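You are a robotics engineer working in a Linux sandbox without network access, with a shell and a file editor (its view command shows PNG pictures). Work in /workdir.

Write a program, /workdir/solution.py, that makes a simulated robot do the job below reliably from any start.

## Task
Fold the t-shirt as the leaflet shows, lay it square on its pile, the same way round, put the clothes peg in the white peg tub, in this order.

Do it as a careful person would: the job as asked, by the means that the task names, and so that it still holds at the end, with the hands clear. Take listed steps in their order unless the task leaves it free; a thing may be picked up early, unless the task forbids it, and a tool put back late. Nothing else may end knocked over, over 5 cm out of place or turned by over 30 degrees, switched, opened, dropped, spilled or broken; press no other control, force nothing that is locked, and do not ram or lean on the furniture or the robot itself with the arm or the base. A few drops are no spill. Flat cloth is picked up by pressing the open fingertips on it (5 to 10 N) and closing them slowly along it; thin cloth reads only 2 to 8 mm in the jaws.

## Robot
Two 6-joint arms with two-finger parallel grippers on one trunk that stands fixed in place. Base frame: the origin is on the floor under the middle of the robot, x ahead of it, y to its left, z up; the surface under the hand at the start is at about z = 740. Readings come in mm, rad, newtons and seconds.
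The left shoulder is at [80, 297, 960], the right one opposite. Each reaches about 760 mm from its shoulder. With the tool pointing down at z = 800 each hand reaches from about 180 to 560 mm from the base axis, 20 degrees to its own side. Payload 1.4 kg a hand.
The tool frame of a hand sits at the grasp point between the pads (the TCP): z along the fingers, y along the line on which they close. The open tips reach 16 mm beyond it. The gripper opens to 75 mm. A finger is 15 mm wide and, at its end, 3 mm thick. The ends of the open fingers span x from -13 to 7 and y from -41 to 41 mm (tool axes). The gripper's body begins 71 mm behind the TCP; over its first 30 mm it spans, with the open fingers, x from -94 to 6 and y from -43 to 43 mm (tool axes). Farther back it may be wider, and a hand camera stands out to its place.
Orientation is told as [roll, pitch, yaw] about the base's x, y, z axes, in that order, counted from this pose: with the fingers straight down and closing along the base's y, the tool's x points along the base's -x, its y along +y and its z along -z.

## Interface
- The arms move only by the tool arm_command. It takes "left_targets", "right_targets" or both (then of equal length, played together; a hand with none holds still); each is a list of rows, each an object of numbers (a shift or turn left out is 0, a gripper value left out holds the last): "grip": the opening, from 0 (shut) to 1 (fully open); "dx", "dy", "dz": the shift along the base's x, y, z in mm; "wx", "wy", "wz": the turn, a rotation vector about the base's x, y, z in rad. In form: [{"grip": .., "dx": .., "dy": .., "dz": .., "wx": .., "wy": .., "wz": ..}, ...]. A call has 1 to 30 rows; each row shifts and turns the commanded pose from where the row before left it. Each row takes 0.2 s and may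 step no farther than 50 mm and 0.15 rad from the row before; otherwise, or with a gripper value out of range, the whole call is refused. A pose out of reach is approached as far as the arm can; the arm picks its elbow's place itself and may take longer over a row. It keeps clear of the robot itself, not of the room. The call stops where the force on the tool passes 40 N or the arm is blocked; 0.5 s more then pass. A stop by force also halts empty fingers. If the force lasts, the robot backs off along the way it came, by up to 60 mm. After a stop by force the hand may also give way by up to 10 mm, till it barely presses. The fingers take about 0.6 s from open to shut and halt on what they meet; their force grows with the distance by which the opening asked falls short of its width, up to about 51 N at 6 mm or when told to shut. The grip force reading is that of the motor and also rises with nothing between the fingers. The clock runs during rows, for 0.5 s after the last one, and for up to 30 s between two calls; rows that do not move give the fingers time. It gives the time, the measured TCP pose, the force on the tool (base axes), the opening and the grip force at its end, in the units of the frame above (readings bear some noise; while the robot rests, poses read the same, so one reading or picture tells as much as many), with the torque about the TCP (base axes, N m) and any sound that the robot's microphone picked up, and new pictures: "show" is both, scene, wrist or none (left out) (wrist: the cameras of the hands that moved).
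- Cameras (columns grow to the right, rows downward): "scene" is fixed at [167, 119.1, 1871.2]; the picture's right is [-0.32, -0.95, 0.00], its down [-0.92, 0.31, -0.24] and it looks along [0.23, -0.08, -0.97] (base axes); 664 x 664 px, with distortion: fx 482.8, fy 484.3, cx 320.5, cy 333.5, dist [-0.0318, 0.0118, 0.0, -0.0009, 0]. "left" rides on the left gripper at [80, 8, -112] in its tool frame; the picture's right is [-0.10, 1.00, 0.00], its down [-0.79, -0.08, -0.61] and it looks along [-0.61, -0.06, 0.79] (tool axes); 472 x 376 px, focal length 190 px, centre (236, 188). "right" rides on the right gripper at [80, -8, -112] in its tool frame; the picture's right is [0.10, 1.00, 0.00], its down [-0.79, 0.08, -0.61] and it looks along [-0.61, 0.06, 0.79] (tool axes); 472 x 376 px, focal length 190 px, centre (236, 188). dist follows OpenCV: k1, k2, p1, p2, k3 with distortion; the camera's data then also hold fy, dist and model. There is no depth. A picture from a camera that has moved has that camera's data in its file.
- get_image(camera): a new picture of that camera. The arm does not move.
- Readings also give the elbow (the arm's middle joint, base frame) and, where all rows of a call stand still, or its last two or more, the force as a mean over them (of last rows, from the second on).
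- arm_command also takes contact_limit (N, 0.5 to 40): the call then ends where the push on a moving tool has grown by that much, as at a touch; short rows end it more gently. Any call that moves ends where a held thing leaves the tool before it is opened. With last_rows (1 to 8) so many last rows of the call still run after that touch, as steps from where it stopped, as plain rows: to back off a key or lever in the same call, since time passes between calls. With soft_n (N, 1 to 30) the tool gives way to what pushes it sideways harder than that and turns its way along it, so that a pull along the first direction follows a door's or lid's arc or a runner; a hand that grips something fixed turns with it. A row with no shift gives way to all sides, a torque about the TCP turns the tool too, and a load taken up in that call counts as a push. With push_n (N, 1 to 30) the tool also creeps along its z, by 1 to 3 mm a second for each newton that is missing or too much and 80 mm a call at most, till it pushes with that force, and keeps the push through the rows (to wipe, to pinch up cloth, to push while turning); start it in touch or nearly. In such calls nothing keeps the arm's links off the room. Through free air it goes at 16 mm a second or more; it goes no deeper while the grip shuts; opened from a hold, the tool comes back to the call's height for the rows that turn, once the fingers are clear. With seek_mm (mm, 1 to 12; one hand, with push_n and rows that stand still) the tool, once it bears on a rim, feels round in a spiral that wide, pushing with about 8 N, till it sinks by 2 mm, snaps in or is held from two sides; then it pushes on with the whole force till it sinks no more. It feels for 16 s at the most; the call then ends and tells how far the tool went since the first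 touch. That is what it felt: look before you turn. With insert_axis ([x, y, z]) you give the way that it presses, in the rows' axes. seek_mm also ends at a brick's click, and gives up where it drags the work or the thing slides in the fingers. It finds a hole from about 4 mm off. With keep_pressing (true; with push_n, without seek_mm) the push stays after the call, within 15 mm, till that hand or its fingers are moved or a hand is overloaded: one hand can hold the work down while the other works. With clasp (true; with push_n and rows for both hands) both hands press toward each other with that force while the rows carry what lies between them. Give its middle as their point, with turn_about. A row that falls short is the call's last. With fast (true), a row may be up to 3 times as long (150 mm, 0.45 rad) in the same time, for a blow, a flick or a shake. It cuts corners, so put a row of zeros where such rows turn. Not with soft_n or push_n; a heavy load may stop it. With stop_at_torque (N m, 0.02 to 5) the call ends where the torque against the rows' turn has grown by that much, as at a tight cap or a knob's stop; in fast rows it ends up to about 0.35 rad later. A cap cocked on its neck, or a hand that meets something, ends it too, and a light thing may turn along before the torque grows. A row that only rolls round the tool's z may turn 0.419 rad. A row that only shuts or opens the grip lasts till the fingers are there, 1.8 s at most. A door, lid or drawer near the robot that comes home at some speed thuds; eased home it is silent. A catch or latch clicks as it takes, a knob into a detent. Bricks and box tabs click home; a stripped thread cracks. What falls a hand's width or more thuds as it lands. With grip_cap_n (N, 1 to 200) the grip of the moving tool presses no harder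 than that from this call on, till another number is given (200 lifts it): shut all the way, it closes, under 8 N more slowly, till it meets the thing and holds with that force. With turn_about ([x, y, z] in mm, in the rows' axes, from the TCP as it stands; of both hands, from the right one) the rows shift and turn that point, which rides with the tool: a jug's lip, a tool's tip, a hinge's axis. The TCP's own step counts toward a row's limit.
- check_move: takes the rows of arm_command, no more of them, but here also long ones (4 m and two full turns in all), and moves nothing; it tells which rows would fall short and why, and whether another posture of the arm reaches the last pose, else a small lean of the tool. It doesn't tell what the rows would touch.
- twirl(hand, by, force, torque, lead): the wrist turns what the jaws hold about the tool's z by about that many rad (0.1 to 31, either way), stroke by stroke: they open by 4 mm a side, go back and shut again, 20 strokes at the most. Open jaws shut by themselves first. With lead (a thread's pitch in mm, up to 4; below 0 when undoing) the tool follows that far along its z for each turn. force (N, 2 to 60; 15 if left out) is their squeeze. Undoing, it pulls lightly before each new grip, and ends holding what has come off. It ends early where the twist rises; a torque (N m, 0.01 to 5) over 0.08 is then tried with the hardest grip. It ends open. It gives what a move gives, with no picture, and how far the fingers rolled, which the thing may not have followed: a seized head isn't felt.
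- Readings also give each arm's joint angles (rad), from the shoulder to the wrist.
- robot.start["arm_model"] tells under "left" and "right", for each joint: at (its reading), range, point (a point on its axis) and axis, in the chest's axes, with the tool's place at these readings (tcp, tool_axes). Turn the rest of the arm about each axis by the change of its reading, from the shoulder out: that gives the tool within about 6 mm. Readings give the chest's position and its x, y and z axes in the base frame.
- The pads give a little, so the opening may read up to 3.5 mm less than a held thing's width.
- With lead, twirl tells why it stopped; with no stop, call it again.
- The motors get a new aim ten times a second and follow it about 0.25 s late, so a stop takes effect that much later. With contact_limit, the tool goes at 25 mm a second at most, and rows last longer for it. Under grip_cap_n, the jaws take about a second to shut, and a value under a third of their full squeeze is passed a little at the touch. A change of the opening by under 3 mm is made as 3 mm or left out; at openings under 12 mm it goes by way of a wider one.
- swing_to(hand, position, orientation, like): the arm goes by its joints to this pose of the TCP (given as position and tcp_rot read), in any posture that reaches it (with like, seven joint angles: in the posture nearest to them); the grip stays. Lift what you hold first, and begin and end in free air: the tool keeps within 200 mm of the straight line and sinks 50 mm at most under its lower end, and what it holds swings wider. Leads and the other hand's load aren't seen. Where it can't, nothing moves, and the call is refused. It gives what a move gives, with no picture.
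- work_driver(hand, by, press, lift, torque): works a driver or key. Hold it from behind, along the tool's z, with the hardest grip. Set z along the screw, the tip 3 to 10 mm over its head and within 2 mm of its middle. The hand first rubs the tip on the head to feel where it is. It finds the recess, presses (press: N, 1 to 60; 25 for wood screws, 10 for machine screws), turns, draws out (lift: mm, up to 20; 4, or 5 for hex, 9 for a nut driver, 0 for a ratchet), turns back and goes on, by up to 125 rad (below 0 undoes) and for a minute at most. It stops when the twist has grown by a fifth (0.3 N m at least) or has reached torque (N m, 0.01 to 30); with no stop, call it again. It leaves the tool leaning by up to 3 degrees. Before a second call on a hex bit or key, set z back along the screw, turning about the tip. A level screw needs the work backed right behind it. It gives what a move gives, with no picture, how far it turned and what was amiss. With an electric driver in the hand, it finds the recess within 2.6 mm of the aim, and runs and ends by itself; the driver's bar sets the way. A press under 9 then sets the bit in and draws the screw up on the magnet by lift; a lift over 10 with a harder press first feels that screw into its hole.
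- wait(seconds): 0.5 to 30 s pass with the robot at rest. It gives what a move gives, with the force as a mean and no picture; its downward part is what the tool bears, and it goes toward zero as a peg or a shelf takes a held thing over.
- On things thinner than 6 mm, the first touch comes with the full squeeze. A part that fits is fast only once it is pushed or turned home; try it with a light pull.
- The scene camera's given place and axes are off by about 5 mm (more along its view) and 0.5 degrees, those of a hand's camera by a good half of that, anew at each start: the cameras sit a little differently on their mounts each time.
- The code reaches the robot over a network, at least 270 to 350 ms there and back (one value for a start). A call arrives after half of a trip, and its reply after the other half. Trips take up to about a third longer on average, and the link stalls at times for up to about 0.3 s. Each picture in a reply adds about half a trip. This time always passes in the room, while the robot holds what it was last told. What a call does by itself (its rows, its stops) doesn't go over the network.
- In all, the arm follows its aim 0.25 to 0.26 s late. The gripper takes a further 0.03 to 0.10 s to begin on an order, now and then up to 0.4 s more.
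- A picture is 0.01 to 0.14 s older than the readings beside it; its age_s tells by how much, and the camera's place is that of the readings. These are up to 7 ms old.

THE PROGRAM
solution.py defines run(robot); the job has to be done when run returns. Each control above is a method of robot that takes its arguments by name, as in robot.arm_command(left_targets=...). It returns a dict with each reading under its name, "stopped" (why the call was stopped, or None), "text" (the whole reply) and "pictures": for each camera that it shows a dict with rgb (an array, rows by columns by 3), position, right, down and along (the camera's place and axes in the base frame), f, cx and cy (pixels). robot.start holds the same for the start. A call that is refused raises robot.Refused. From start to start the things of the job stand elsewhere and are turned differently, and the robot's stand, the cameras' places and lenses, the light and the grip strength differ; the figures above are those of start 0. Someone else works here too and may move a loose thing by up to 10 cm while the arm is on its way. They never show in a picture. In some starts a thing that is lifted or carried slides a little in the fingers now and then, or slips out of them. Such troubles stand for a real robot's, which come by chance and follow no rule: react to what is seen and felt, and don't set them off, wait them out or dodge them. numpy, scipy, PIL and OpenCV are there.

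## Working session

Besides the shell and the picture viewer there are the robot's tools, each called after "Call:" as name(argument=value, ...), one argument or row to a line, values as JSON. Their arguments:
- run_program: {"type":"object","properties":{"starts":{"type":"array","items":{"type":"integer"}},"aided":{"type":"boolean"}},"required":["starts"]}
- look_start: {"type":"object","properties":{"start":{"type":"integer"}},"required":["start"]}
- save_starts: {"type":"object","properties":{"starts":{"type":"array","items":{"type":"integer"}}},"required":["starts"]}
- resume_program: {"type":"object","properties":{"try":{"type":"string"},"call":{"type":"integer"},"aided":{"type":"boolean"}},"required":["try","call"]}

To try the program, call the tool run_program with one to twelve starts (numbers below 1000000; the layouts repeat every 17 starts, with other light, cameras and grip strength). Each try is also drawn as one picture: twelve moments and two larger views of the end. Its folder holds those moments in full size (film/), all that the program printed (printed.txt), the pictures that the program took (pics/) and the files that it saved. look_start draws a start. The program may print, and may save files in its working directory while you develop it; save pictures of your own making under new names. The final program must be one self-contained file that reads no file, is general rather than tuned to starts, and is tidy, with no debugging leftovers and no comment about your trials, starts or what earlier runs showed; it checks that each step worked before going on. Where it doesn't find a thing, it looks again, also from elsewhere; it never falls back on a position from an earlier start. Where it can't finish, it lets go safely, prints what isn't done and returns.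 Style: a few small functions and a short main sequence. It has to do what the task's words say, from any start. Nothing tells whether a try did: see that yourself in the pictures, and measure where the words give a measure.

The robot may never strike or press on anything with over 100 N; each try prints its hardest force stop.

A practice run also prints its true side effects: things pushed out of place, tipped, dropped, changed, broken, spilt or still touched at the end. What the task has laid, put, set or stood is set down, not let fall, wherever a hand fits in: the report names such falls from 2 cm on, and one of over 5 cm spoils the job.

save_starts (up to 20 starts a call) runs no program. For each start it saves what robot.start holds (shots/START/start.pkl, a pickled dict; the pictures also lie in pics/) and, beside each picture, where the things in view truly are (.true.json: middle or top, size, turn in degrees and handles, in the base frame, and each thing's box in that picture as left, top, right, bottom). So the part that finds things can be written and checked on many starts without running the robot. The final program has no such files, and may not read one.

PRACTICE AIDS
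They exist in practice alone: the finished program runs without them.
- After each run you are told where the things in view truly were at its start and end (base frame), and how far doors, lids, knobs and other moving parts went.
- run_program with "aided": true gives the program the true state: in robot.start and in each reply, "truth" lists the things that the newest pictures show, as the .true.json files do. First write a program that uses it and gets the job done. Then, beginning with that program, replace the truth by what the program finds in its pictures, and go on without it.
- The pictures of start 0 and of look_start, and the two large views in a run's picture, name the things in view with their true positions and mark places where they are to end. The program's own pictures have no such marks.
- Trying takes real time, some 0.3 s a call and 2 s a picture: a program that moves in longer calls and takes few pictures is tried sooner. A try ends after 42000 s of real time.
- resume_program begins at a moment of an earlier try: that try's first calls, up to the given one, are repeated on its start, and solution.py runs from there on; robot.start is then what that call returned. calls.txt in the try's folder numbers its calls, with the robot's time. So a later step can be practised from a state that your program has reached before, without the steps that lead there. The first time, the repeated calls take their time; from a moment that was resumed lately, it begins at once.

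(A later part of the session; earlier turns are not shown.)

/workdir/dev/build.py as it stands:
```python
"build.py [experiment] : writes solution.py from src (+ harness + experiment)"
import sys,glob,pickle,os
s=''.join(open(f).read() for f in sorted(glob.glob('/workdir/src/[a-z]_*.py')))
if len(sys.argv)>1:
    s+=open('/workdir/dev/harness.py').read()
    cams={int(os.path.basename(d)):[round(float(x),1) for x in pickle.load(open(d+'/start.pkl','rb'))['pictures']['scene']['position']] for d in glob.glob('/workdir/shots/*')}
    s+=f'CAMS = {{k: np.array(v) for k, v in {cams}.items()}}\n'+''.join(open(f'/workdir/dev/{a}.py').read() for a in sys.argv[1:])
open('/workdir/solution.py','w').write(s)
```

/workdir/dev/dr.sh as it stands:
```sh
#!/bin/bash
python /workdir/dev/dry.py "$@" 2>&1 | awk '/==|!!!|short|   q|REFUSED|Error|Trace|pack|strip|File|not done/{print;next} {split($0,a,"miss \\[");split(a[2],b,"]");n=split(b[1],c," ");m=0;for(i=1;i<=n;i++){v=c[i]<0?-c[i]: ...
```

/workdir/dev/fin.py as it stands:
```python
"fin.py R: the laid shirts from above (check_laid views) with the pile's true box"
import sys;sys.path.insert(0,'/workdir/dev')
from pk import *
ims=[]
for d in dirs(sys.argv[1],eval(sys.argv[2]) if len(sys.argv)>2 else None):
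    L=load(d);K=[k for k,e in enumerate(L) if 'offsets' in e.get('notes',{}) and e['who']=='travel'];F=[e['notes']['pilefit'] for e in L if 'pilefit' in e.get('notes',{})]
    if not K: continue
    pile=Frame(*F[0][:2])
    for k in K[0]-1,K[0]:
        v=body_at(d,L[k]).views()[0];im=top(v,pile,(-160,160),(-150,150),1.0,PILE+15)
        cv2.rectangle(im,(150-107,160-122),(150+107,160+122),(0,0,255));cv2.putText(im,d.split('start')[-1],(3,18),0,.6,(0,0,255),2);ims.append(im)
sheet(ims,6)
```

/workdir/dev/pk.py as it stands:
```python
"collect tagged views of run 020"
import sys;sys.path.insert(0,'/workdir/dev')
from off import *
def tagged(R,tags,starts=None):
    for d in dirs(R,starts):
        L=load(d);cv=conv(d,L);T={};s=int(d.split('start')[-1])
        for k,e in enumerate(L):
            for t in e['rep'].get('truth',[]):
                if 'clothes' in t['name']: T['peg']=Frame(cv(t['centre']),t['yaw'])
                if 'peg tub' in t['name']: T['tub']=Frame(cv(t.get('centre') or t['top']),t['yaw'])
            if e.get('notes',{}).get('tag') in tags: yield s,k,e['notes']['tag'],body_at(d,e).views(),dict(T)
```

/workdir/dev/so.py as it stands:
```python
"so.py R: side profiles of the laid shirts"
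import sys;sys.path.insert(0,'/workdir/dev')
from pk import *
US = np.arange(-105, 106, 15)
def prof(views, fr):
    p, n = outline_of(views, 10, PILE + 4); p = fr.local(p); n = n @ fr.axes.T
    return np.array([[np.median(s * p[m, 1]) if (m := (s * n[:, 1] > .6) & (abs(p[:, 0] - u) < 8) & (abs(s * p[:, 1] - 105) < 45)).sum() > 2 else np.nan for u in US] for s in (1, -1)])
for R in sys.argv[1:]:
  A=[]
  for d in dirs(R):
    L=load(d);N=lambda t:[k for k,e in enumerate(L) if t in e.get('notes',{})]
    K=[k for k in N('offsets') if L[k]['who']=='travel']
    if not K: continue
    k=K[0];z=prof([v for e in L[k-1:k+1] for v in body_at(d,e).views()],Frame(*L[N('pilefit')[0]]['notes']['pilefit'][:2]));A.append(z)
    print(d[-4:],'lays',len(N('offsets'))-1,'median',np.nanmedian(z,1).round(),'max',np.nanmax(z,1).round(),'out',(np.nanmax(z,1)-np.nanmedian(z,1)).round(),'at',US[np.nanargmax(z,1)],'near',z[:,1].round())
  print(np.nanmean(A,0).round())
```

Call:
save_starts(
  starts=[1005,1007,1008,1009,1013,1016,1017],
)

```text
shots/1005: start.pkl, pics/000_scene.true.json, pics/000_right.true.json, pics/000_left.true.json
shots/1007: start.pkl, pics/000_scene.true.json, pics/000_right.true.json, pics/000_left.true.json
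shots/1008: start.pkl, pics/000_scene.true.json, pics/000_right.true.json, pics/000_left.true.json
shots/1009: start.pkl, pics/000_scene.true.json, pics/000_right.true.json, pics/000_left.true.json
shots/1013: start.pkl, pics/000_scene.true.json, pics/000_right.true.json, pics/000_left.true.json
shots/1016: start.pkl, pics/000_scene.true.json, pics/000_right.true.json, pics/000_left.true.json
shots/1017: start.pkl, pics/000_scene.true.json, pics/000_right.true.json, pics/000_left.true.json
```

```bash
cd /workdir; python dev/build.py h2 x10 x13; timeout 550 dev/dr.sh 1006 1010 1004 | tail -20
```

```text
   strip [462.9  79.8] 0.0 [481.  197.5]
   strip [525.5  10. ] -0.0 [480.9 197.5]
   pack [455.9  10.1] -0.0 [234.1 197.6]
 66 swivel    t=188.4 T=64913 l tip [449.5  13.3 737.3] miss [ -6.3   3.2 -10.7] F [0, 0, 0] w 75.0 0 
   pack [362.   15.6] -17.1 [228.  197.5]
== time 267.7000000000001
== start 1010
   strip [ 412.8 -119.2] 0.0 [481.  197.5]
   strip [ 525.1 -133.7] 0.0 [481.9 197.5]
   pack [ 450.2 -132.7] 0.1 [228.  197.6]
155 swivel    t=186.2 T=64948 r tip [ 444.7 -136.3  739.9] miss [-5.4 -3.5 -8.1] F [0, 0, 0] w 75.0 0 
   pack [362.7 -41.8] -24.4 [228.  197.2]
== time 258.50000000000006
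== start 1004
   strip [412.9 -69. ] 0.0 [480.8 197.6]
   strip [524.6 -83.4] 0.0 [482.2 197.4]
   pack [449.4 -82.5] 0.1 [228.  197.5]
244 swivel    t=185.2 T=64977 r tip [444.2 -86.8 739.1] miss [-5.3 -4.3 -8.9] F [0, 0, 0] w 75.0 0 
   pack [361.7   8.7] -18.0 [228.4 197.3]
== time 259.8
```

Call:
run_program(
  starts=[1003,1004,1005,1006,1007,1008,1009,1010,1013,1016,1017,1018],
  aided=true,
)

```text
start 1003: the program ran to its end; ended at 320 s after 107 calls; force stops 0; side effects: none; picture: runs/030_start1003/film.png
truly, at the start (base frame, mm): blue club t-shirt middle [434.0, 30.0, 742.0], its own corners (two of the hem, then the upper outer ends) [[174.0, -152.0, 742.0], [174.0, 212.0, 743.0], [561.0, 305.0, 743.0], [561.0, -245.0, 743.0]], the middle of its top edge [658.0, 30.0, 742.0], 100% lying open; clothes peg middle [428.0, -221.0, 748.0], turned 5.0 degrees; white peg tub top [584.0, 408.0, 744.0], turned -105.0 degrees; folded blue t-shirt middle [339.0, 411.0, 771.0], turned -88.0 degrees; folded blue t-shirt middle [350.0, 405.0, 750.0], turned -90.0 degrees; field tray middle [315.0, -397.0, 755.0], turned -90.0 degrees; peg tub middle [584.0, 408.0, 756.0], turned -105.0 degrees; landing cloth middle [547.0, -381.0, 769.0], its own corners [[525.0, -363.0, 767.0], [570.0, -483.0, 745.0], [479.0, -280.0, 766.0], [564.0, -322.0, 740.0]], 16% lying open
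truly, at the end (base frame, mm): blue club t-shirt middle [331.0, 409.0, 796.0], its own corners (two of the hem, then the upper outer ends) [[397.0, 506.0, 791.0], [418.0, 364.0, 795.0], [399.0, 440.0, 811.0], [367.0, 383.0, 787.0]], the middle of its top edge [452.0, 408.0, 783.0], 28% lying open; clothes peg middle [428.0, -221.0, 748.0], turned 5.0 degrees; white peg tub top [584.0, 408.0, 744.0], turned -105.0 degrees; folded blue t-shirt middle [339.0, 412.0, 771.0], turned -88.0 degrees; folded blue t-shirt middle [349.0, 405.0, 750.0], turned -90.0 degrees; field tray middle [315.0, -397.0, 755.0], turned -90.0 degrees; landing cloth middle [547.0, -381.0, 769.0], its own corners [[525.0, -363.0, 767.0], [570.0, -483.0, 745.0], [479.0, -280.0, 766.0], [564.0, -322.0, 740.0]], 16% lying open; peg tub middle [584.0, 408.0, 756.0], turned -105.0 degrees

start 1004: the program ran to its end; ended at 291 s after 98 calls; force stops 0; side effects: none; picture: runs/030_start1004/film.png
truly, at the start (base frame, mm): blue club t-shirt middle [434.0, -70.0, 742.0], its own corners (two of the hem, then the upper outer ends) [[174.0, -252.0, 742.0], [174.0, 112.0, 743.0], [561.0, 205.0, 743.0], [561.0, -345.0, 743.0]], the middle of its top edge [658.0, -70.0, 742.0], 100% lying open; clothes peg middle [291.0, -291.0, 748.0], turned 9.0 degrees; white peg tub top [597.0, 289.0, 744.0], turned -90.0 degrees; folded blue t-shirt middle [363.0, 326.0, 771.0], turned -76.0 degrees; folded blue t-shirt middle [377.0, 328.0, 750.0], turned -79.0 degrees; field tray middle [315.0, -497.0, 755.0], turned -90.0 degrees; landing cloth middle [547.0, -481.0, 769.0], its own corners [[525.0, -463.0, 767.0], [570.0, -583.0, 745.0], [479.0, -380.0, 766.0], [564.0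, -422.0, 740.0]], 16% lying open; peg tub middle [597.0, 289.0, 756.0], turned -90.0 degrees
truly, at the end (base frame, mm): blue club t-shirt middle [345.0, 324.0, 795.0], its own corners (two of the hem, then the upper outer ends) [[421.0, 392.0, 791.0], [444.0, 284.0, 792.0], [409.0, 364.0, 805.0], [368.0, 292.0, 796.0]], the middle of its top edge [468.0, 358.0, 783.0], 30% lying open; clothes peg middle [291.0, -291.0, 748.0], turned 9.0 degrees; white peg tub top [597.0, 289.0, 744.0], turned -90.0 degrees; field tray middle [315.0, -497.0, 755.0], turned -90.0 degrees; folded blue t-shirt middle [363.0, 326.0, 771.0], turned -76.0 degrees; folded blue t-shirt middle [377.0, 328.0, 750.0], turned -79.0 degrees; landing cloth middle [547.0, -481.0, 769.0], its own corners [[525.0, -463.0, 767.0], [570.0, -583.0, 745.0], [479.0, -380.0, 766.0], [564.0, -422.0, 740.0]], 16% lying open

start 1005: the program ran to its end; ended at 296 s after 100 calls; force stops 0; side effects: none; picture: runs/030_start1005/film.png
truly, at the start (base frame, mm): blue club t-shirt middle [434.0, -20.0, 742.0], its own corners (two of the hem, then the upper outer ends) [[174.0, -202.0, 742.0], [174.0, 162.0, 743.0], [561.0, 255.0, 743.0], [561.0, -295.0, 743.0]], the middle of its top edge [658.0, -20.0, 742.0], 100% lying open; clothes peg middle [386.0, -232.0, 748.0], turned 17.0 degrees; white peg tub top [566.0, 408.0, 744.0], turned -66.0 degrees; folded blue t-shirt middle [323.0, 381.0, 771.0], turned -100.0 degrees; folded blue t-shirt middle [331.0, 365.0, 750.0], turned -102.0 degrees; field tray middle [315.0, -447.0, 755.0], turned -90.0 degrees; landing cloth middle [547.0, -431.0, 769.0], its own corners [[525.0, -413.0, 767.0], [570.0, -533.0, 745.0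], [479.0, -330.0, 766.0], [564.0, -372.0, 740.0]], 16% lying open
truly, at the end (base frame, mm): blue club t-shirt middle [311.0, 382.0, 793.0], its own corners (two of the hem, then the upper outer ends) [[440.0, 458.0, 790.0], [384.0, 337.0, 794.0], [371.0, 427.0, 799.0], [323.0, 325.0, 796.0]], the middle of its top edge [443.0, 352.0, 781.0], 30% lying open; clothes peg middle [386.0, -232.0, 748.0], turned 17.0 degrees; white peg tub top [566.0, 408.0, 744.0], turned -66.0 degrees; folded blue t-shirt middle [323.0, 381.0, 771.0], turned -100.0 degrees; field tray middle [315.0, -447.0, 755.0], turned -90.0 degrees; folded blue t-shirt middle [331.0, 365.0, 750.0], turned -102.0 degrees; landing cloth middle [547.0, -431.0, 769.0], its own corners [[525.0, -413.0, 767.0], [570.0, -533.0, 745.0], [479.0, -330.0, 766.0], [564.0, -372.0, 740.0]], 16% lying open; peg tub middle [566.0, 408.0, 756.0], turned -66.0 degrees

start 1006: the program ran to its end; ended at 329 s after 108 calls; force stops 0; side effects: none; picture: runs/030_start1006/film.png
truly, at the start (base frame, mm): blue club t-shirt middle [484.0, 80.0, 742.0], its own corners (two of the hem, then the upper outer ends) [[224.0, -102.0, 742.0], [224.0, 262.0, 743.0], [611.0, 355.0, 743.0], [611.0, -195.0, 743.0]], the middle of its top edge [708.0, 80.0, 742.0], 100% lying open; clothes peg middle [397.0, -182.0, 748.0], turned -24.0 degrees; white peg tub top [632.0, 454.0, 744.0], turned -82.0 degrees; field tray middle [365.0, -347.0, 755.0], turned -90.0 degrees; folded blue t-shirt middle [375.0, 496.0, 771.0], turned -92.0 degrees; folded blue t-shirt middle [384.0, 486.0, 750.0], turned -95.0 degrees
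truly, at the end (base frame, mm): blue club t-shirt middle [332.0, 490.0, 792.0], its own corners (two of the hem, then the upper outer ends) [[420.0, 520.0, 790.0], [418.0, 444.0, 790.0], [390.0, 513.0, 801.0], [357.0, 444.0, 791.0]], the middle of its top edge [465.0, 491.0, 786.0], 27% lying open; clothes peg middle [397.0, -182.0, 748.0], turned -24.0 degrees; white peg tub top [632.0, 454.0, 744.0], turned -82.0 degrees; folded blue t-shirt middle [375.0, 496.0, 771.0], turned -92.0 degrees; folded blue t-shirt middle [384.0, 486.0, 750.0], turned -95.0 degrees; field tray middle [365.0, -347.0, 755.0], turned -90.0 degrees

start 1007: the program ran to its end; ended at 283 s after 92 calls; force stops 0; side effects: none; picture: runs/030_start1007/film.png
truly, at the start (base frame, mm): blue club t-shirt middle [434.0, -20.0, 742.0], its own corners (two of the hem, then the upper outer ends) [[174.0, -202.0, 742.0], [174.0, 162.0, 743.0], [561.0, 255.0, 743.0], [561.0, -295.0, 743.0]], the middle of its top edge [658.0, -20.0, 742.0], 100% lying open; clothes peg middle [379.0, -260.0, 748.0], turned 11.0 degrees; white peg tub top [591.0, 393.0, 744.0], turned -83.0 degrees; folded blue t-shirt middle [363.0, 389.0, 771.0], turned -83.0 degrees; folded blue t-shirt middle [377.0, 387.0, 750.0], turned -86.0 degrees; field tray middle [315.0, -447.0, 755.0], turned -90.0 degrees
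truly, at the end (base frame, mm): blue club t-shirt middle [357.0, 386.0, 795.0], its own corners (two of the hem, then the upper outer ends) [[436.0, 436.0, 790.0], [462.0, 324.0, 785.0], [396.0, 443.0, 815.0], [399.0, 333.0, 791.0]], the middle of its top edge [480.0, 402.0, 783.0], 27% lying open; clothes peg middle [379.0, -260.0, 748.0], turned 11.0 degrees; white peg tub top [591.0, 393.0, 744.0], turned -83.0 degrees; field tray middle [315.0, -447.0, 755.0], turned -90.0 degrees; folded blue t-shirt middle [363.0, 389.0, 771.0], turned -83.0 degrees; folded blue t-shirt middle [377.0, 387.0, 750.0], turned -86.0 degrees; landing cloth middle [547.0, -431.0, 769.0], its own corners [[525.0, -413.0, 767.0], [570.0, -533.0, 745.0], [479.0, -330.0, 766.0], [564.0, -372.0, 740.0]], 16% lying open; peg tub middle [591.0, 393.0, 756.0], turned -83.0 degrees

start 1008: the program ran to its end; ended at 300 s after 97 calls; force stops 0; side effects: none; picture: runs/030_start1008/film.png
truly, at the start (base frame, mm): blue club t-shirt middle [434.0, 30.0, 742.0], its own corners (two of the hem, then the upper outer ends) [[174.0, -152.0, 742.0], [174.0, 212.0, 743.0], [561.0, 305.0, 743.0], [561.0, -245.0, 743.0]], the middle of its top edge [658.0, 30.0, 742.0], 100% lying open; clothes peg middle [405.0, -200.0, 748.0], turned -17.0 degrees; white peg tub top [559.0, 431.0, 744.0], turned -118.0 degrees; folded blue t-shirt middle [316.0, 416.0, 771.0], turned -93.0 degrees; folded blue t-shirt middle [325.0, 405.0, 750.0], turned -95.0 degrees; peg tub middle [559.0, 431.0, 756.0], turned -118.0 degrees; field tray middle [315.0, -397.0, 755.0], turned -90.0 degrees
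truly, at the end (base frame, mm): blue club t-shirt middle [301.0, 409.0, 795.0], its own corners (two of the hem, then the upper outer ends) [[376.0, 435.0, 790.0], [391.0, 364.0, 791.0], [375.0, 417.0, 799.0], [335.0, 377.0, 794.0]], the middle of its top edge [432.0, 408.0, 783.0], 29% lying open; clothes peg middle [405.0, -200.0, 748.0], turned -17.0 degrees; white peg tub top [559.0, 431.0, 744.0], turned -118.0 degrees; folded blue t-shirt middle [316.0, 416.0, 771.0], turned -93.0 degrees; folded blue t-shirt middle [325.0, 405.0, 750.0], turned -95.0 degrees; field tray middle [315.0, -397.0, 755.0], turned -90.0 degrees; landing cloth middle [547.0, -381.0, 769.0], its own corners [[525.0, -363.0, 767.0], [570.0, -483.0, 745.0], [479.0, -280.0, 766.0], [564.0, -322.0, 740.0]], 16% lying open; peg tub middle [559.0, 431.0, 756.0], turned -118.0 degrees

start 1009: the program ran to its end; ended at 310 s after 99 calls; force stops 0; side effects: none; picture: runs/030_start1009/film.png
truly, at the start (base frame, mm): blue club t-shirt middle [434.0, 80.0, 742.0], its own corners (two of the hem, then the upper outer ends) [[174.0, -102.0, 742.0], [174.0, 262.0, 743.0], [561.0, 355.0, 743.0], [561.0, -195.0, 743.0]], the middle of its top edge [658.0, 80.0, 742.0], 100% lying open; clothes peg middle [346.0, -184.0, 748.0], turned 1.0 degrees; white peg tub top [533.0, 503.0, 744.0], turned -107.0 degrees; folded blue t-shirt middle [309.0, 500.0, 771.0], turned -88.0 degrees; folded blue t-shirt middle [319.0, 494.0, 750.0], turned -90.0 degrees; field tray middle [315.0, -347.0, 755.0], turned -90.0 degrees; peg tub middle [533.0, 503.0, 756.0], turned -107.0 degrees
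truly, at the end (base frame, mm): blue club t-shirt middle [298.0, 497.0, 795.0], its own corners (two of the hem, then the upper outer ends) [[388.0, 540.0, 793.0], [405.0, 451.0, 785.0], [343.0, 567.0, 807.0], [317.0, 449.0, 791.0]], the middle of its top edge [424.0, 518.0, 783.0], 28% lying open; clothes peg middle [346.0, -184.0, 748.0], turned 1.0 degrees; white peg tub top [533.0, 503.0, 744.0], turned -107.0 degrees; folded blue t-shirt middle [309.0, 500.0, 771.0], turned -88.0 degrees; folded blue t-shirt middle [319.0, 494.0, 750.0], turned -90.0 degrees; field tray middle [315.0, -347.0, 755.0], turned -90.0 degrees; peg tub middle [533.0, 503.0, 756.0], turned -107.0 degrees; landing cloth middle [547.0, -331.0, 769.0], its own corners [[525.0, -313.0, 767.0], [570.0, -433.0, 745.0], [479.0, -230.0, 766.0], [564.0, -272.0, 740.0]], 16% lying open

start 1010: the program ran to its end; ended at 293 s after 96 calls; force stops 0; side effects: none; picture: runs/030_start1010/film.png
truly, at the start (base frame, mm): blue club t-shirt middle [434.0, -120.0, 742.0], its own corners (two of the hem, then the upper outer ends) [[174.0, -302.0, 742.0], [174.0, 62.0, 743.0], [561.0, 155.0, 743.0], [561.0, -395.0, 743.0]], the middle of its top edge [658.0, -120.0, 742.0], 100% lying open; clothes peg middle [346.0, -375.0, 748.0], turned -15.0 degrees; white peg tub top [602.0, 287.0, 744.0], turned -93.0 degrees; folded blue t-shirt middle [374.0, 308.0, 771.0], turned -89.0 degrees; folded blue t-shirt middle [383.0, 301.0, 750.0], turned -91.0 degrees; field tray middle [315.0, -547.0, 755.0], turned -90.0 degrees; landing cloth middle [547.0, -531.0, 769.0], its own corners [[525.0, -513.0, 767.0], [570.0, -633.0, 745.0], [479.0, -430.0, 766.0], [564.0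, -472.0, 740.0]], 16% lying open
truly, at the end (base frame, mm): blue club t-shirt middle [352.0, 304.0, 795.0], its own corners (two of the hem, then the upper outer ends) [[450.0, 340.0, 789.0], [442.0, 280.0, 789.0], [386.0, 365.0, 802.0], [371.0, 243.0, 798.0]], the middle of its top edge [487.0, 303.0, 783.0], 28% lying open; clothes peg middle [346.0, -375.0, 748.0], turned -15.0 degrees; white peg tub top [602.0, 287.0, 744.0], turned -93.0 degrees; field tray middle [315.0, -547.0, 755.0], turned -90.0 degrees; folded blue t-shirt middle [374.0, 308.0, 771.0], turned -89.0 degrees; folded blue t-shirt middle [383.0, 301.0, 750.0], turned -91.0 degrees; landing cloth middle [547.0, -531.0, 769.0], its own corners [[525.0, -513.0, 767.0], [570.0, -633.0, 745.0], [479.0, -430.0, 766.0], [564.0, -472.0, 740.0]], 16% lying open

start 1013: the program ran to its end; ended at 285 s after 93 calls; force stops 0; side effects: none; picture: runs/030_start1013/film.png
truly, at the start (base frame, mm): blue club t-shirt middle [434.0, 30.0, 742.0], its own corners (two of the hem, then the upper outer ends) [[174.0, -152.0, 742.0], [174.0, 212.0, 743.0], [561.0, 305.0, 743.0], [561.0, -245.0, 743.0]], the middle of its top edge [658.0, 30.0, 742.0], 100% lying open; clothes peg middle [322.0, -224.0, 748.0], turned 3.0 degrees; white peg tub top [562.0, 449.0, 744.0], turned -59.0 degrees; folded blue t-shirt middle [319.0, 402.0, 771.0], turned -86.0 degrees; folded blue t-shirt middle [333.0, 398.0, 750.0], turned -88.0 degrees; field tray middle [315.0, -397.0, 755.0], turned -90.0 degrees
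truly, at the end (base frame, mm): blue club t-shirt middle [315.0, 403.0, 795.0], its own corners (two of the hem, then the upper outer ends) [[404.0, 478.0, 787.0], [408.0, 383.0, 788.0], [353.0, 461.0, 810.0], [354.0, 350.0, 801.0]], the middle of its top edge [440.0, 419.0, 780.0], 27% lying open; clothes peg middle [322.0, -224.0, 748.0], turned 3.0 degrees; white peg tub top [562.0, 449.0, 744.0], turned -59.0 degrees; folded blue t-shirt middle [319.0, 402.0, 771.0], turned -86.0 degrees; folded blue t-shirt middle [333.0, 398.0, 750.0], turned -88.0 degrees; field tray middle [315.0, -397.0, 755.0], turned -90.0 degrees; landing cloth middle [547.0, -381.0, 769.0], its own corners [[525.0, -363.0, 767.0], [570.0, -483.0, 745.0], [479.0, -280.0, 766.0], [564.0, -322.0, 740.0]], 16% lying open; peg tub middle [562.0, 449.0, 756.0], turned -59.0 degrees

start 1016: the program ran to its end; ended at 291 s after 93 calls; force stops 0; side effects: none; picture: runs/030_start1016/film.png
truly, at the start (base frame, mm): blue club t-shirt middle [434.0, 30.0, 742.0], its own corners (two of the hem, then the upper outer ends) [[174.0, -152.0, 742.0], [174.0, 212.0, 743.0], [561.0, 305.0, 743.0], [561.0, -245.0, 743.0]], the middle of its top edge [658.0, 30.0, 742.0], 100% lying open; clothes peg middle [290.0, -190.0, 748.0], turned -1.0 degrees; white peg tub top [593.0, 421.0, 744.0], turned -88.0 degrees; field tray middle [315.0, -397.0, 755.0], turned -90.0 degrees; folded blue t-shirt middle [378.0, 459.0, 771.0], turned -92.0 degrees; folded blue t-shirt middle [387.0, 449.0, 750.0], turned -94.0 degrees; landing cloth middle [547.0, -381.0, 769.0], its own corners [[525.0, -363.0, 767.0], [570.0, -483.0, 745.0], [479.0, -280.0, 766.0], [564.0, -322.0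, 740.0]], 16% lying open
truly, at the end (base frame, mm): blue club t-shirt middle [363.0, 457.0, 795.0], its own corners (two of the hem, then the upper outer ends) [[465.0, 482.0, 790.0], [462.0, 416.0, 788.0], [399.0, 509.0, 802.0], [374.0, 403.0, 790.0]], the middle of its top edge [492.0, 455.0, 783.0], 26% lying open; clothes peg middle [290.0, -190.0, 748.0], turned -1.0 degrees; white peg tub top [593.0, 421.0, 744.0], turned -88.0 degrees; folded blue t-shirt middle [378.0, 459.0, 771.0], turned -92.0 degrees; field tray middle [315.0, -397.0, 755.0], turned -90.0 degrees; folded blue t-shirt middle [387.0, 449.0, 750.0], turned -94.0 degrees; landing cloth middle [547.0, -381.0, 769.0], its own corners [[525.0, -363.0, 767.0], [570.0, -483.0, 745.0], [479.0, -280.0, 766.0], [564.0, -322.0, 740.0]], 16% lying open; peg tub middle [593.0, 421.0, 756.0], turned -88.0 degrees

start 1017: the program ran to its end; ended at 294 s after 95 calls; force stops 0; side effects: none; picture: runs/030_start1017/film.png
truly, at the start (base frame, mm): blue club t-shirt middle [434.0, 80.0, 742.0], its own corners (two of the hem, then the upper outer ends) [[174.0, -102.0, 742.0], [174.0, 262.0, 743.0], [561.0, 355.0, 743.0], [561.0, -195.0, 743.0]], the middle of its top edge [658.0, 80.0, 742.0], 100% lying open; clothes peg middle [327.0, -169.0, 748.0], turned 9.0 degrees; white peg tub top [560.0, 517.0, 744.0], turned -87.0 degrees; folded blue t-shirt middle [333.0, 454.0, 771.0], turned -81.0 degrees; folded blue t-shirt middle [347.0, 455.0, 750.0], turned -84.0 degrees; field tray middle [315.0, -347.0, 755.0], turned -90.0 degrees; landing cloth middle [547.0, -331.0, 769.0], its own corners [[525.0, -313.0, 767.0], [570.0, -433.0, 745.0], [479.0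, -230.0, 766.0], [564.0, -272.0, 740.0]], 16% lying open
truly, at the end (base frame, mm): blue club t-shirt middle [324.0, 453.0, 796.0], its own corners (two of the hem, then the upper outer ends) [[414.0, 518.0, 792.0], [430.0, 432.0, 787.0], [375.0, 508.0, 813.0], [365.0, 411.0, 791.0]], the middle of its top edge [447.0, 479.0, 783.0], 26% lying open; clothes peg middle [327.0, -169.0, 748.0], turned 9.0 degrees; white peg tub top [560.0, 517.0, 744.0], turned -87.0 degrees; folded blue t-shirt middle [333.0, 454.0, 771.0], turned -81.0 degrees; folded blue t-shirt middle [347.0, 455.0, 750.0], turned -84.0 degrees; field tray middle [315.0, -347.0, 755.0], turned -90.0 degrees; landing cloth middle [547.0, -331.0, 769.0], its own corners [[525.0, -313.0, 767.0], [570.0, -433.0, 745.0], [479.0, -230.0, 766.0], [564.0, -272.0, 740.0]], 16% lying open; peg tub middle [560.0, 517.0, 756.0], turned -87.0 degrees

start 1018: the program ran to its end; ended at 279 s after 94 calls; force stops 0; side effects: none; picture: runs/030_start1018/film.png
truly, at the start (base frame, mm): blue club t-shirt middle [434.0, 30.0, 742.0], its own corners (two of the hem, then the upper outer ends) [[174.0, -152.0, 742.0], [174.0, 212.0, 743.0], [561.0, 305.0, 743.0], [561.0, -245.0, 743.0]], the middle of its top edge [658.0, 30.0, 742.0], 100% lying open; clothes peg middle [316.0, -231.0, 748.0], turned -27.0 degrees; white peg tub top [544.0, 477.0, 744.0], turned -80.0 degrees; folded blue t-shirt middle [316.0, 404.0, 771.0], turned -97.0 degrees; folded blue t-shirt middle [325.0, 390.0, 750.0], turned -99.0 degrees; field tray middle [315.0, -397.0, 755.0], turned -90.0 degrees; peg tub middle [544.0, 477.0, 756.0], turned -80.0 degrees; landing cloth middle [547.0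, -381.0, 769.0], its own corners [[525.0, -363.0, 767.0], [570.0, -483.0, 745.0], [479.0, -280.0, 766.0], [564.0, -322.0, 740.0]], 16% lying open; leaflet middle [753.0, 385.0, 873.0], turned -89.0 degrees
truly, at the end (base frame, mm): blue club t-shirt middle [298.0, 398.0, 797.0], its own corners (two of the hem, then the upper outer ends) [[386.0, 439.0, 800.0], [377.0, 349.0, 796.0], [335.0, 456.0, 806.0], [303.0, 318.0, 799.0]], the middle of its top edge [431.0, 391.0, 783.0], 27% lying open; clothes peg middle [316.0, -231.0, 748.0], turned -27.0 degrees; white peg tub top [544.0, 477.0, 744.0], turned -80.0 degrees; folded blue t-shirt middle [316.0, 404.0, 771.0], turned -97.0 degrees; folded blue t-shirt middle [325.0, 390.0, 750.0], turned -99.0 degrees; field tray middle [315.0, -397.0, 755.0], turned -90.0 degrees; landing cloth middle [547.0, -381.0, 769.0], its own corners [[525.0, -363.0, 767.0], [570.0, -483.0, 745.0], [479.0, -280.0, 766.0], [564.0, -322.0, 740.0]], 16% lying open; peg tub middle [544.0, 477.0, 756.0], turned -80.0 degrees
```

```bash
cd /workdir; R=$(ls runs | tail -1 | cut -c1-3); echo $R; grep -h "variant\|on pile\|Not done\|!!" runs/$R*/log.txt | cut -c1-160; python dev/so.py $R 2>&1 | grep -v "WARN\|Warn\|nanm"; python dev/wd.py $R 2>&1 | grep -v "WARN\|Warn\|nanm"; python dev/fin.py $R
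```

```text
030
variant 1003 (4, 2) (6, -4)
   on pile laid middle [-4.9  2.2] corners [  98.  105. -115.  101. -119.  -99.  116.  -98.] top 822.0 neck [112.8  -7.9] fit [1.5 2.7]
variant 1004 (6, 3) (6, -7)
   on pile laid middle [-10.6   0.1] corners [ 113.   80. -127.  103. -132.  -95.  104.  -88.] top 816.0 neck [109.6   5.6] fit [-2.5  3.2]
variant 1005 (4, 2) (6, -4)
   on pile laid middle [-5.5 -0.7] corners [-118.   98. -112. -110.  114. -103.   94.  112.] top 815.0 neck [123.2  -7.7] fit [2.3 0.9]
variant 1006 (6, 3) (6, -7)
   on pile laid middle [-33.   -7.2] corners [  72.   87. -156.   90. -139. -111.   91.  -94.] top 817.0 neck [90.1 -1.9] fit [-2.6 -1. ]
variant 1007 (4, 2) (6, -4)
   on pile laid middle [-3.  -4.2] corners [ 103.   92. -112.   96. -113. -101.  110. -104.] top 819.0 neck [117.7  -1.4] fit [-4.5 -0.8]
variant 1008 (6, 3) (6, -7)
   on pile laid middle [-2.4 -2.6] corners [-113.  102. -119. -109.  115.  -94.  107.   91.] top 820.0 neck [116.3  -1.9] fit [ 0.1 -0.7]
variant 1009 (4, 2) (6, -4)
   on pile laid middle [ 0.1 -5.3] corners [ 112.   86. -123.   93. -105. -109.  116.  -91.] top 820.0 neck [115.6  14. ] fit [ 3.4 -2.3]
variant 1010 (6, 3) (6, -7)
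   on pile laid middle [-8.9 -6.3] corners [ 109.   78. -125.   94. -130. -110.  110.  -88.] top 819.0 neck [112.9  -7. ] fit [-3.4  1.2]
variant 1013 (4, 2) (6, -4)
   on pile laid middle [ 4.6 -2.1] corners [ 120.   88. -111.   92. -111. -102.  120.  -86.] top 819.0 neck [121.9   8.5] fit [-1.1 -0. ]
variant 1016 (6, 3) (6, -7)
   on pile laid middle [ 3.  -6.4] corners [-116.  101. -109. -103.  112.  -83.  125.   59.] top 818.0 neck [114.1  -0. ] fit [0.7 0.8]
variant 1017 (4, 2) (6, -4)
   on pile laid middle [-0.7  0.6] corners [ 109.   89. -118.   94. -111.  -92.  117.  -88.] top 824.0 neck [116.5   6.9] fit [ 1.5 -1.2]
variant 1018 (6, 3) (6, -7)
   on pile laid middle [-1.8 -8. ] corners [-122.   91. -116. -116.  119.  -84.  111.   77.] top 822.0 neck [115.7   1.1] fit [-0.3  0.2]
1003 lays 2 median [ 99. 108.] max [105. 113.] out [6. 4.] at [45 60] near [ 94. 107.]
1004 lays 2 median [101. 103.] max [104. 113.] out [ 3. 10.] at [-15  60] near [100. 100.]
1005 lays 1 median [104. 107.] max [116. 108.] out [12.  2.] at [60 75] near [101. 107.]
1006 lays 1 median [ 91. 111.] max [ 93. 115.] out [2. 4.] at [ 60 -75] near [ 87. 115.]
1007 lays 1 median [ 98. 105.] max [102. 112.] out [5. 7.] at [-90  75] near [102. 104.]
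1008 lays 2 median [ 93. 112.] max [ 96. 117.] out [3. 5.] at [-105 -105] near [ 93. 115.]
1009 lays 1 median [ 92. 115.] max [ 99. 117.] out [7. 1.] at [30 60] near [ 92. 111.]
1010 lays 1 median [ 95. 103.] max [100. 105.] out [5. 3.] at [-105 -105] near [100. 105.]
1013 lays 1 median [102. 102.] max [110. 107.] out [8. 5.] at [  60 -105] near [ 98. 103.]
1016 lays 1 median [ 90. 102.] max [ 98. 107.] out [8. 4.] at [-105 -105] near [ 96. 104.]
1017 lays 1 median [ 91. 100.] max [ 98. 104.] out [7. 4.] at [  60 -105] near [ 91. 100.]
1018 lays 1 median [ 93. 104.] max [ 96. 112.] out [3. 8.] at [ -90 -105] near [ 96. 108.]
[[ 95.  96.  96.  95.  96.  96.  96.  97.  97.  98.  99.  99.  95.  88.  82.]
 [108. 107. 106. 105. 105. 106. 106. 106. 106. 107. 107. 107. 105. 101.  95.]]
003 strip 176 187 192 195 185 186 182 177 | pack 213 205 196 189 182 | turned 203 203 195 189 182 | laid 201 204 210 216 211
004 strip 180 192 201 201 189 180 166 145 | pack 214 211 195 186 184 | turned 211 210 195 190 180 | laid 201 204 207 211 195
005 strip 182 194 199 196 184 171 165 155 | pack 205 206 197 188 180 | turned 210 207 197 190 180 | laid 208 209 213 219 219
006 strip 172 190 205 200 187 176 162 154 | pack 217 207 191 179 171 | turned 213 200 184 174 172 | laid 202 203 202 198 184
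007 strip 179 191 195 194 180 181 173 163 | pack 200 201 191 181 179 | turned 202 201 191 182 180 | laid 205 200 201 204 204
008 strip 168 181 193 198 178 174 161 142 | pack 211 205 190 177 172 | turned 209 200 185 174 170 | laid 208 205 204 206 201
009 strip 169 186 200 202 188 184 174 159 | pack 208 202 195 188 171 | turned 203 199 190 185 170 | laid 204 207 211 214 202
010 strip 159 176 192 198 186 173 163 151 | pack 210 196 183 171 159 | turned 209 197 185 171 161 | laid 204 201 199 195 175
013 strip 172 185 193 189 177 177 170 158 | pack 201 204 194 183 175 | turned 200 201 192 179 171 | laid 202 201 206 209 210
016 strip 166 179 196 198 181 173 162 150 | pack 207 195 186 174 162 | turned 201 193 186 171 162 | laid 200 192 191 194 193
017 strip 166 178 191 195 181 177 169 161 | pack 195 188 181 173 167 | turned 198 189 181 173 165 | laid 193 188 191 198 198
018 strip 161 174 187 186 174 171 164 156 | pack 204 201 187 175 163 | turned 205 198 185 171 164 | laid 205 198 196 196 181
 [85. 92. 97. 96. 90. 94. 92. 89.] [ 85.  93.  99. 100.  92.  83.  76.  67.]
 [109. 103.  96.  90.  87.] [98. 99. 95. 90. 86.]
 [97. 98. 94. 90. 86.] [108. 102.  95.  89.  85.]
 [96. 96. 97. 98. 94.] [107. 105. 106. 107. 104.]
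```

View /workdir/v/a.png

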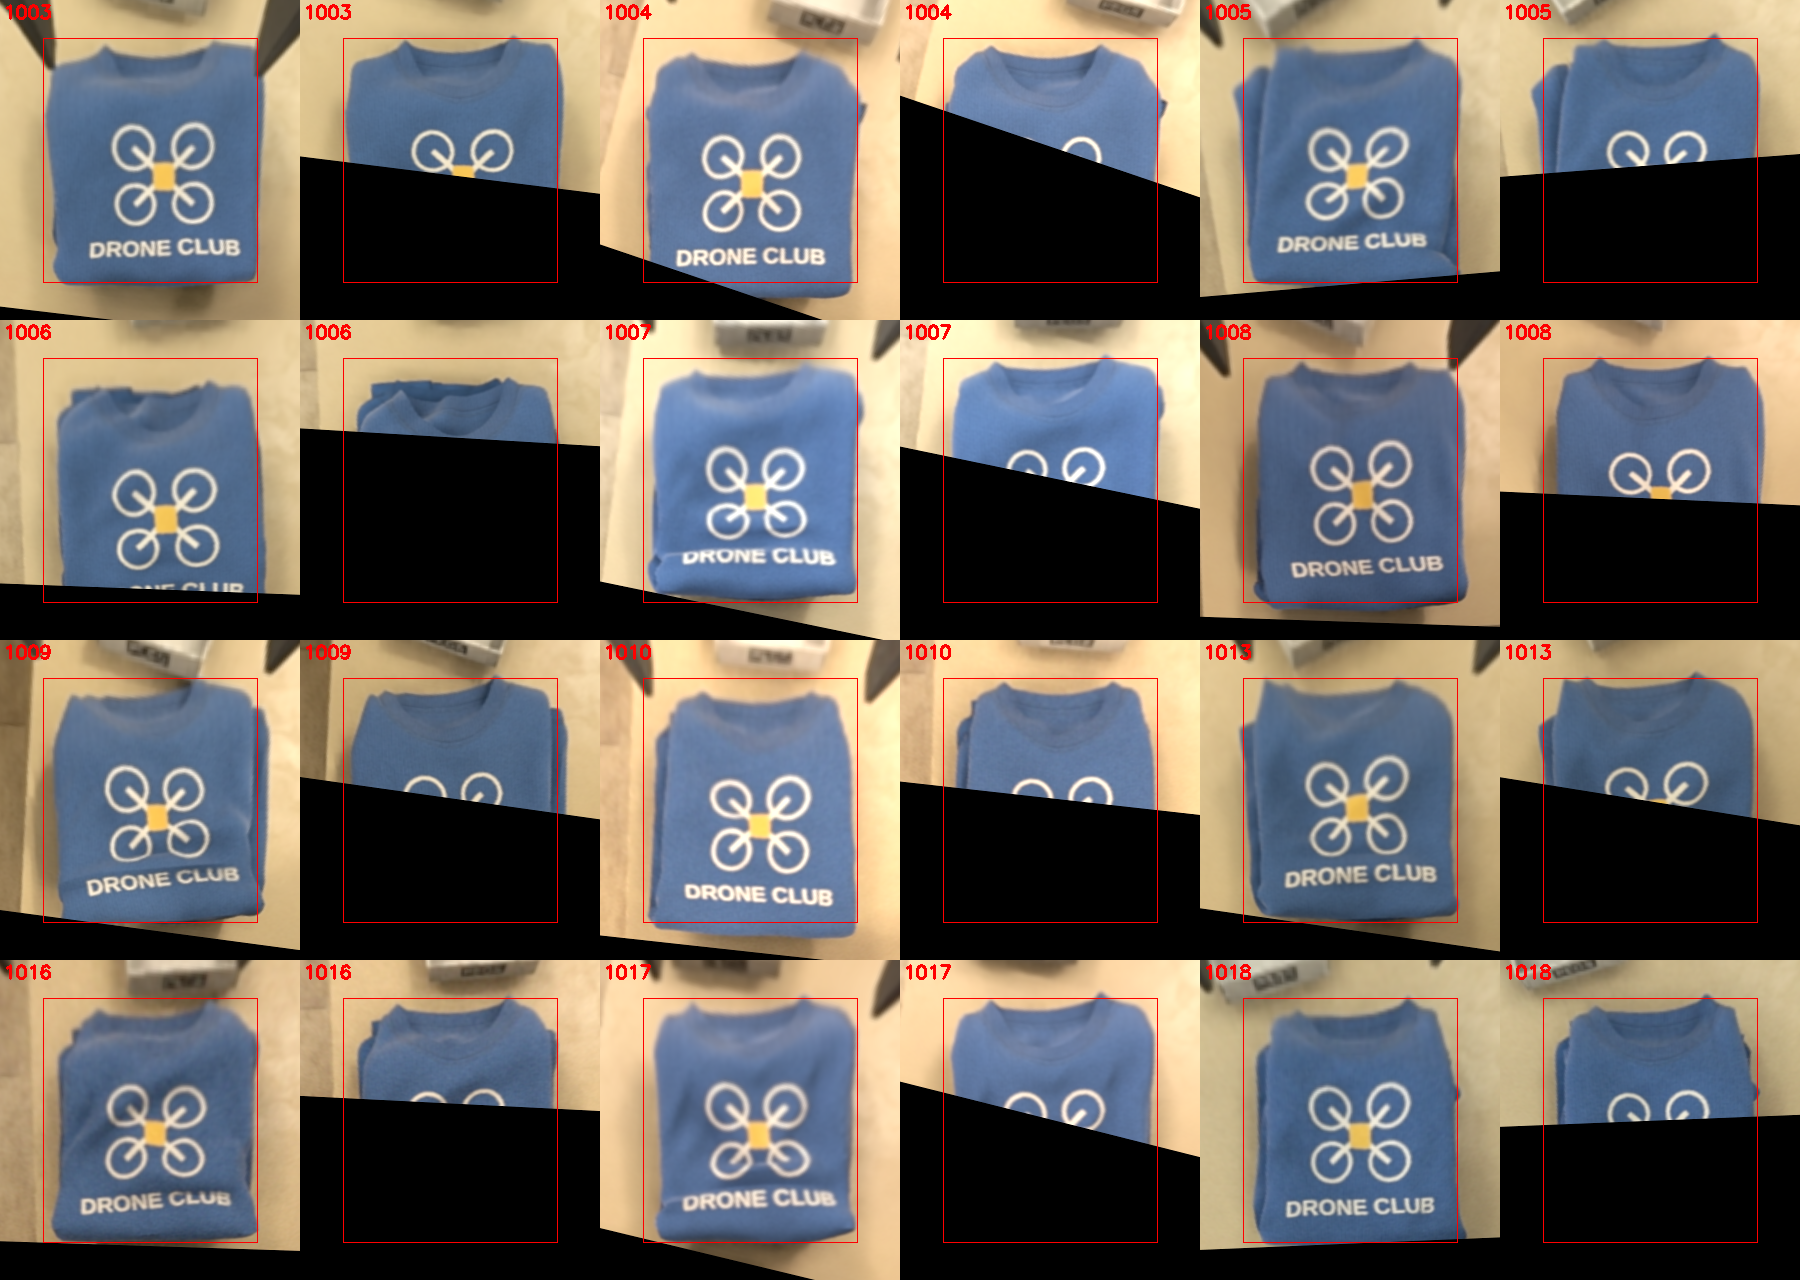

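```bash
cd /workdir; for d in runs/030*; do echo ${d: -4} $(grep "offsets" $d/log.txt | sed 's/offsets//'); done; grep -A22 "offsets" runs/030_start1006/log.txt | grep -v spot | cut -c1-140 | head -24; grep "pack \|pinch_end\|pinch " runs/030_start1006/log.txt | tail -8 | cut -c1-140
```

```text
1003 [ 30.8 -13.6 -2. ] [44.3 -1.6 4. ] [ 3.7 -9.6 2. ]
1004 [ 26.5 -12.2 -2. ] [34.4 -1.7 0. ] [-5.6 -1.5 0. ]
1005 [32. -2. 2.] [ 3.4 -3.9 2. ]
1006 [22.4 1.4 6. ] [-20.8 -9.9 4. ]
1007 [14. -5.8 0. ] [ 1.9 -2.8 2. ]
1008 [ 33.6 -20.9 0. ] [40.7 -3.6 6. ] [ 4.6 -8.8 2. ]
1009 [20.1 -7.2 2. ] [ 2.2 -1.8 4. ]
1010 [24.8 -2.3 6. ] [-5.2 -9.6 0. ]
1013 [22.9 -7.5 2. ] [ 9.6 -0.6 4. ]
1016 [19.4 -9.7 0. ] [ 5.7 -8.9 -2. ]
1017 [19.3 -6.5 2. ] [ 4.5 -4.3 2. ]
1018 [38.8 -6.3 4. ] [ 3.6 -6.5 2. ]
   offsets [22.4  1.4  6. ]
 99 carry     t=298.0 T=71152 l tip [291.2 576.1 813.7] miss [3.7 1.8 4.7] F [0.9, -0.8, 3.1] w 8.2 49.6 
 99 carry     t=298.0 T=71152 r tip [291.4 426.  819.8] miss [ 2.4  3.5 10.8] F [-5.3, -13.0, 2.8] w 6.8 18.6 
100 carry     t=300.7 T=71243 l tip [285.4 574.8 801.7] miss [6.7 0.1 6.7] F [3.3, 0.9, 8.3] w 8.2 49.9 
100 carry     t=300.7 T=71243 r tip [285.7 425.6 807.8] miss [ 5.5  2.6 12.8] F [1.4, 2.0, 4.1] w 6.8 18.8 
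101 let_go    t=305.1 T=71364 l tip [248.6 588.9 861.6] miss [ -1.2  12.8 -13.4] F [1.3, -1.6, -3.1] w 26.2 0.0 
101 let_go    t=305.1 T=71364 r tip [248.8 421.3 871.6] miss [-2.4 -3.1 -3.4] F [0.3, -0.1, -2.6] w 25.8 0.0 
102 travel    t=314.4 T=71418 r tip [ 245.5 -464.3  999.7] miss [-4.5  5.7 -0.3] F [4.5, -3.0, 3.0] w 25.8 0.0 
103 travel    t=318.4 T=71426 l tip [ 325.6  505.5 1006.1] miss [-0.6  9.  -9.9] F [-1.7, -0.3, -4.2] w 74.8 0.1 
104 travel    t=321.0 T=71431 l tip [ 445.4  491.2 1012.5] miss [-0.6  0.6 -3.5] F [-10.5, -5.5, -6.9] w 74.8 0.0 
   offsets [-20.8  -9.9   4. ]
105 travel    t=325.2 T=71441 l tip [ 329.5   63.6 1002.8] miss [-0.5  3.6  2.8] F [3.5, -1.7, 1.7] w 74.8 0.1 
   on pile laid middle [-33.   -7.2] corners [  72.   87. -156.   90. -139. -111.   91.  -94.] top 817.0 neck [90.1 -1.9] fit [-2.6 -1. ]
106 travel    t=329.1 T=71447 l tip [248.7 479.1 998.7] miss [-1.3  9.1 -1.3] F [3.6, 4.2, 1.6] w 74.8 0.0 
 69 pinch     t=193.4 T=67957 l tip [308.5 118.6 734.3] miss [-17.8   6.9  -8. ] F [-6.6, 1.4, 9.0] w 2.0 50.9 
 70 pinch_end t=194.7 T=68011 l tip [320.4 112.3 755.6] miss [-5.9  0.6  3.3] F [-1.4, -1.1, -3.8] w 2.0 51.2 
   pack [399.1  17.6] 0.0 [231.  184.8]
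   pack [343.4  42. ] -12.2 [240.9 179.4]
 94 pinch     t=271.2 T=69436 l tip [458.3  91.3 743.7] miss [15.3 -2.5 -2.3] F [7.3, -2.5, 4.0] w 8.8 51.0 
 94 pinch     t=271.2 T=69436 r tip [426.  -48.4 747.6] miss [13.2 -2.1  1.6] F [6.9, 1.4, 1.5] w 7.8 23.9 
 95 pinch_end t=272.5 T=69518 l tip [446.3  91.7 751.5] miss [ 3.2 -2.2 -4.5] F [4.7, -0.1, -2.5] w 8.8 50.8 
 95 pinch_end t=272.5 T=69518 r tip [418.3 -45.8 761.2] miss [5.5 0.6 5.2] F [-0.4, -0.9, -3.8] w 7.8 23.0 
```

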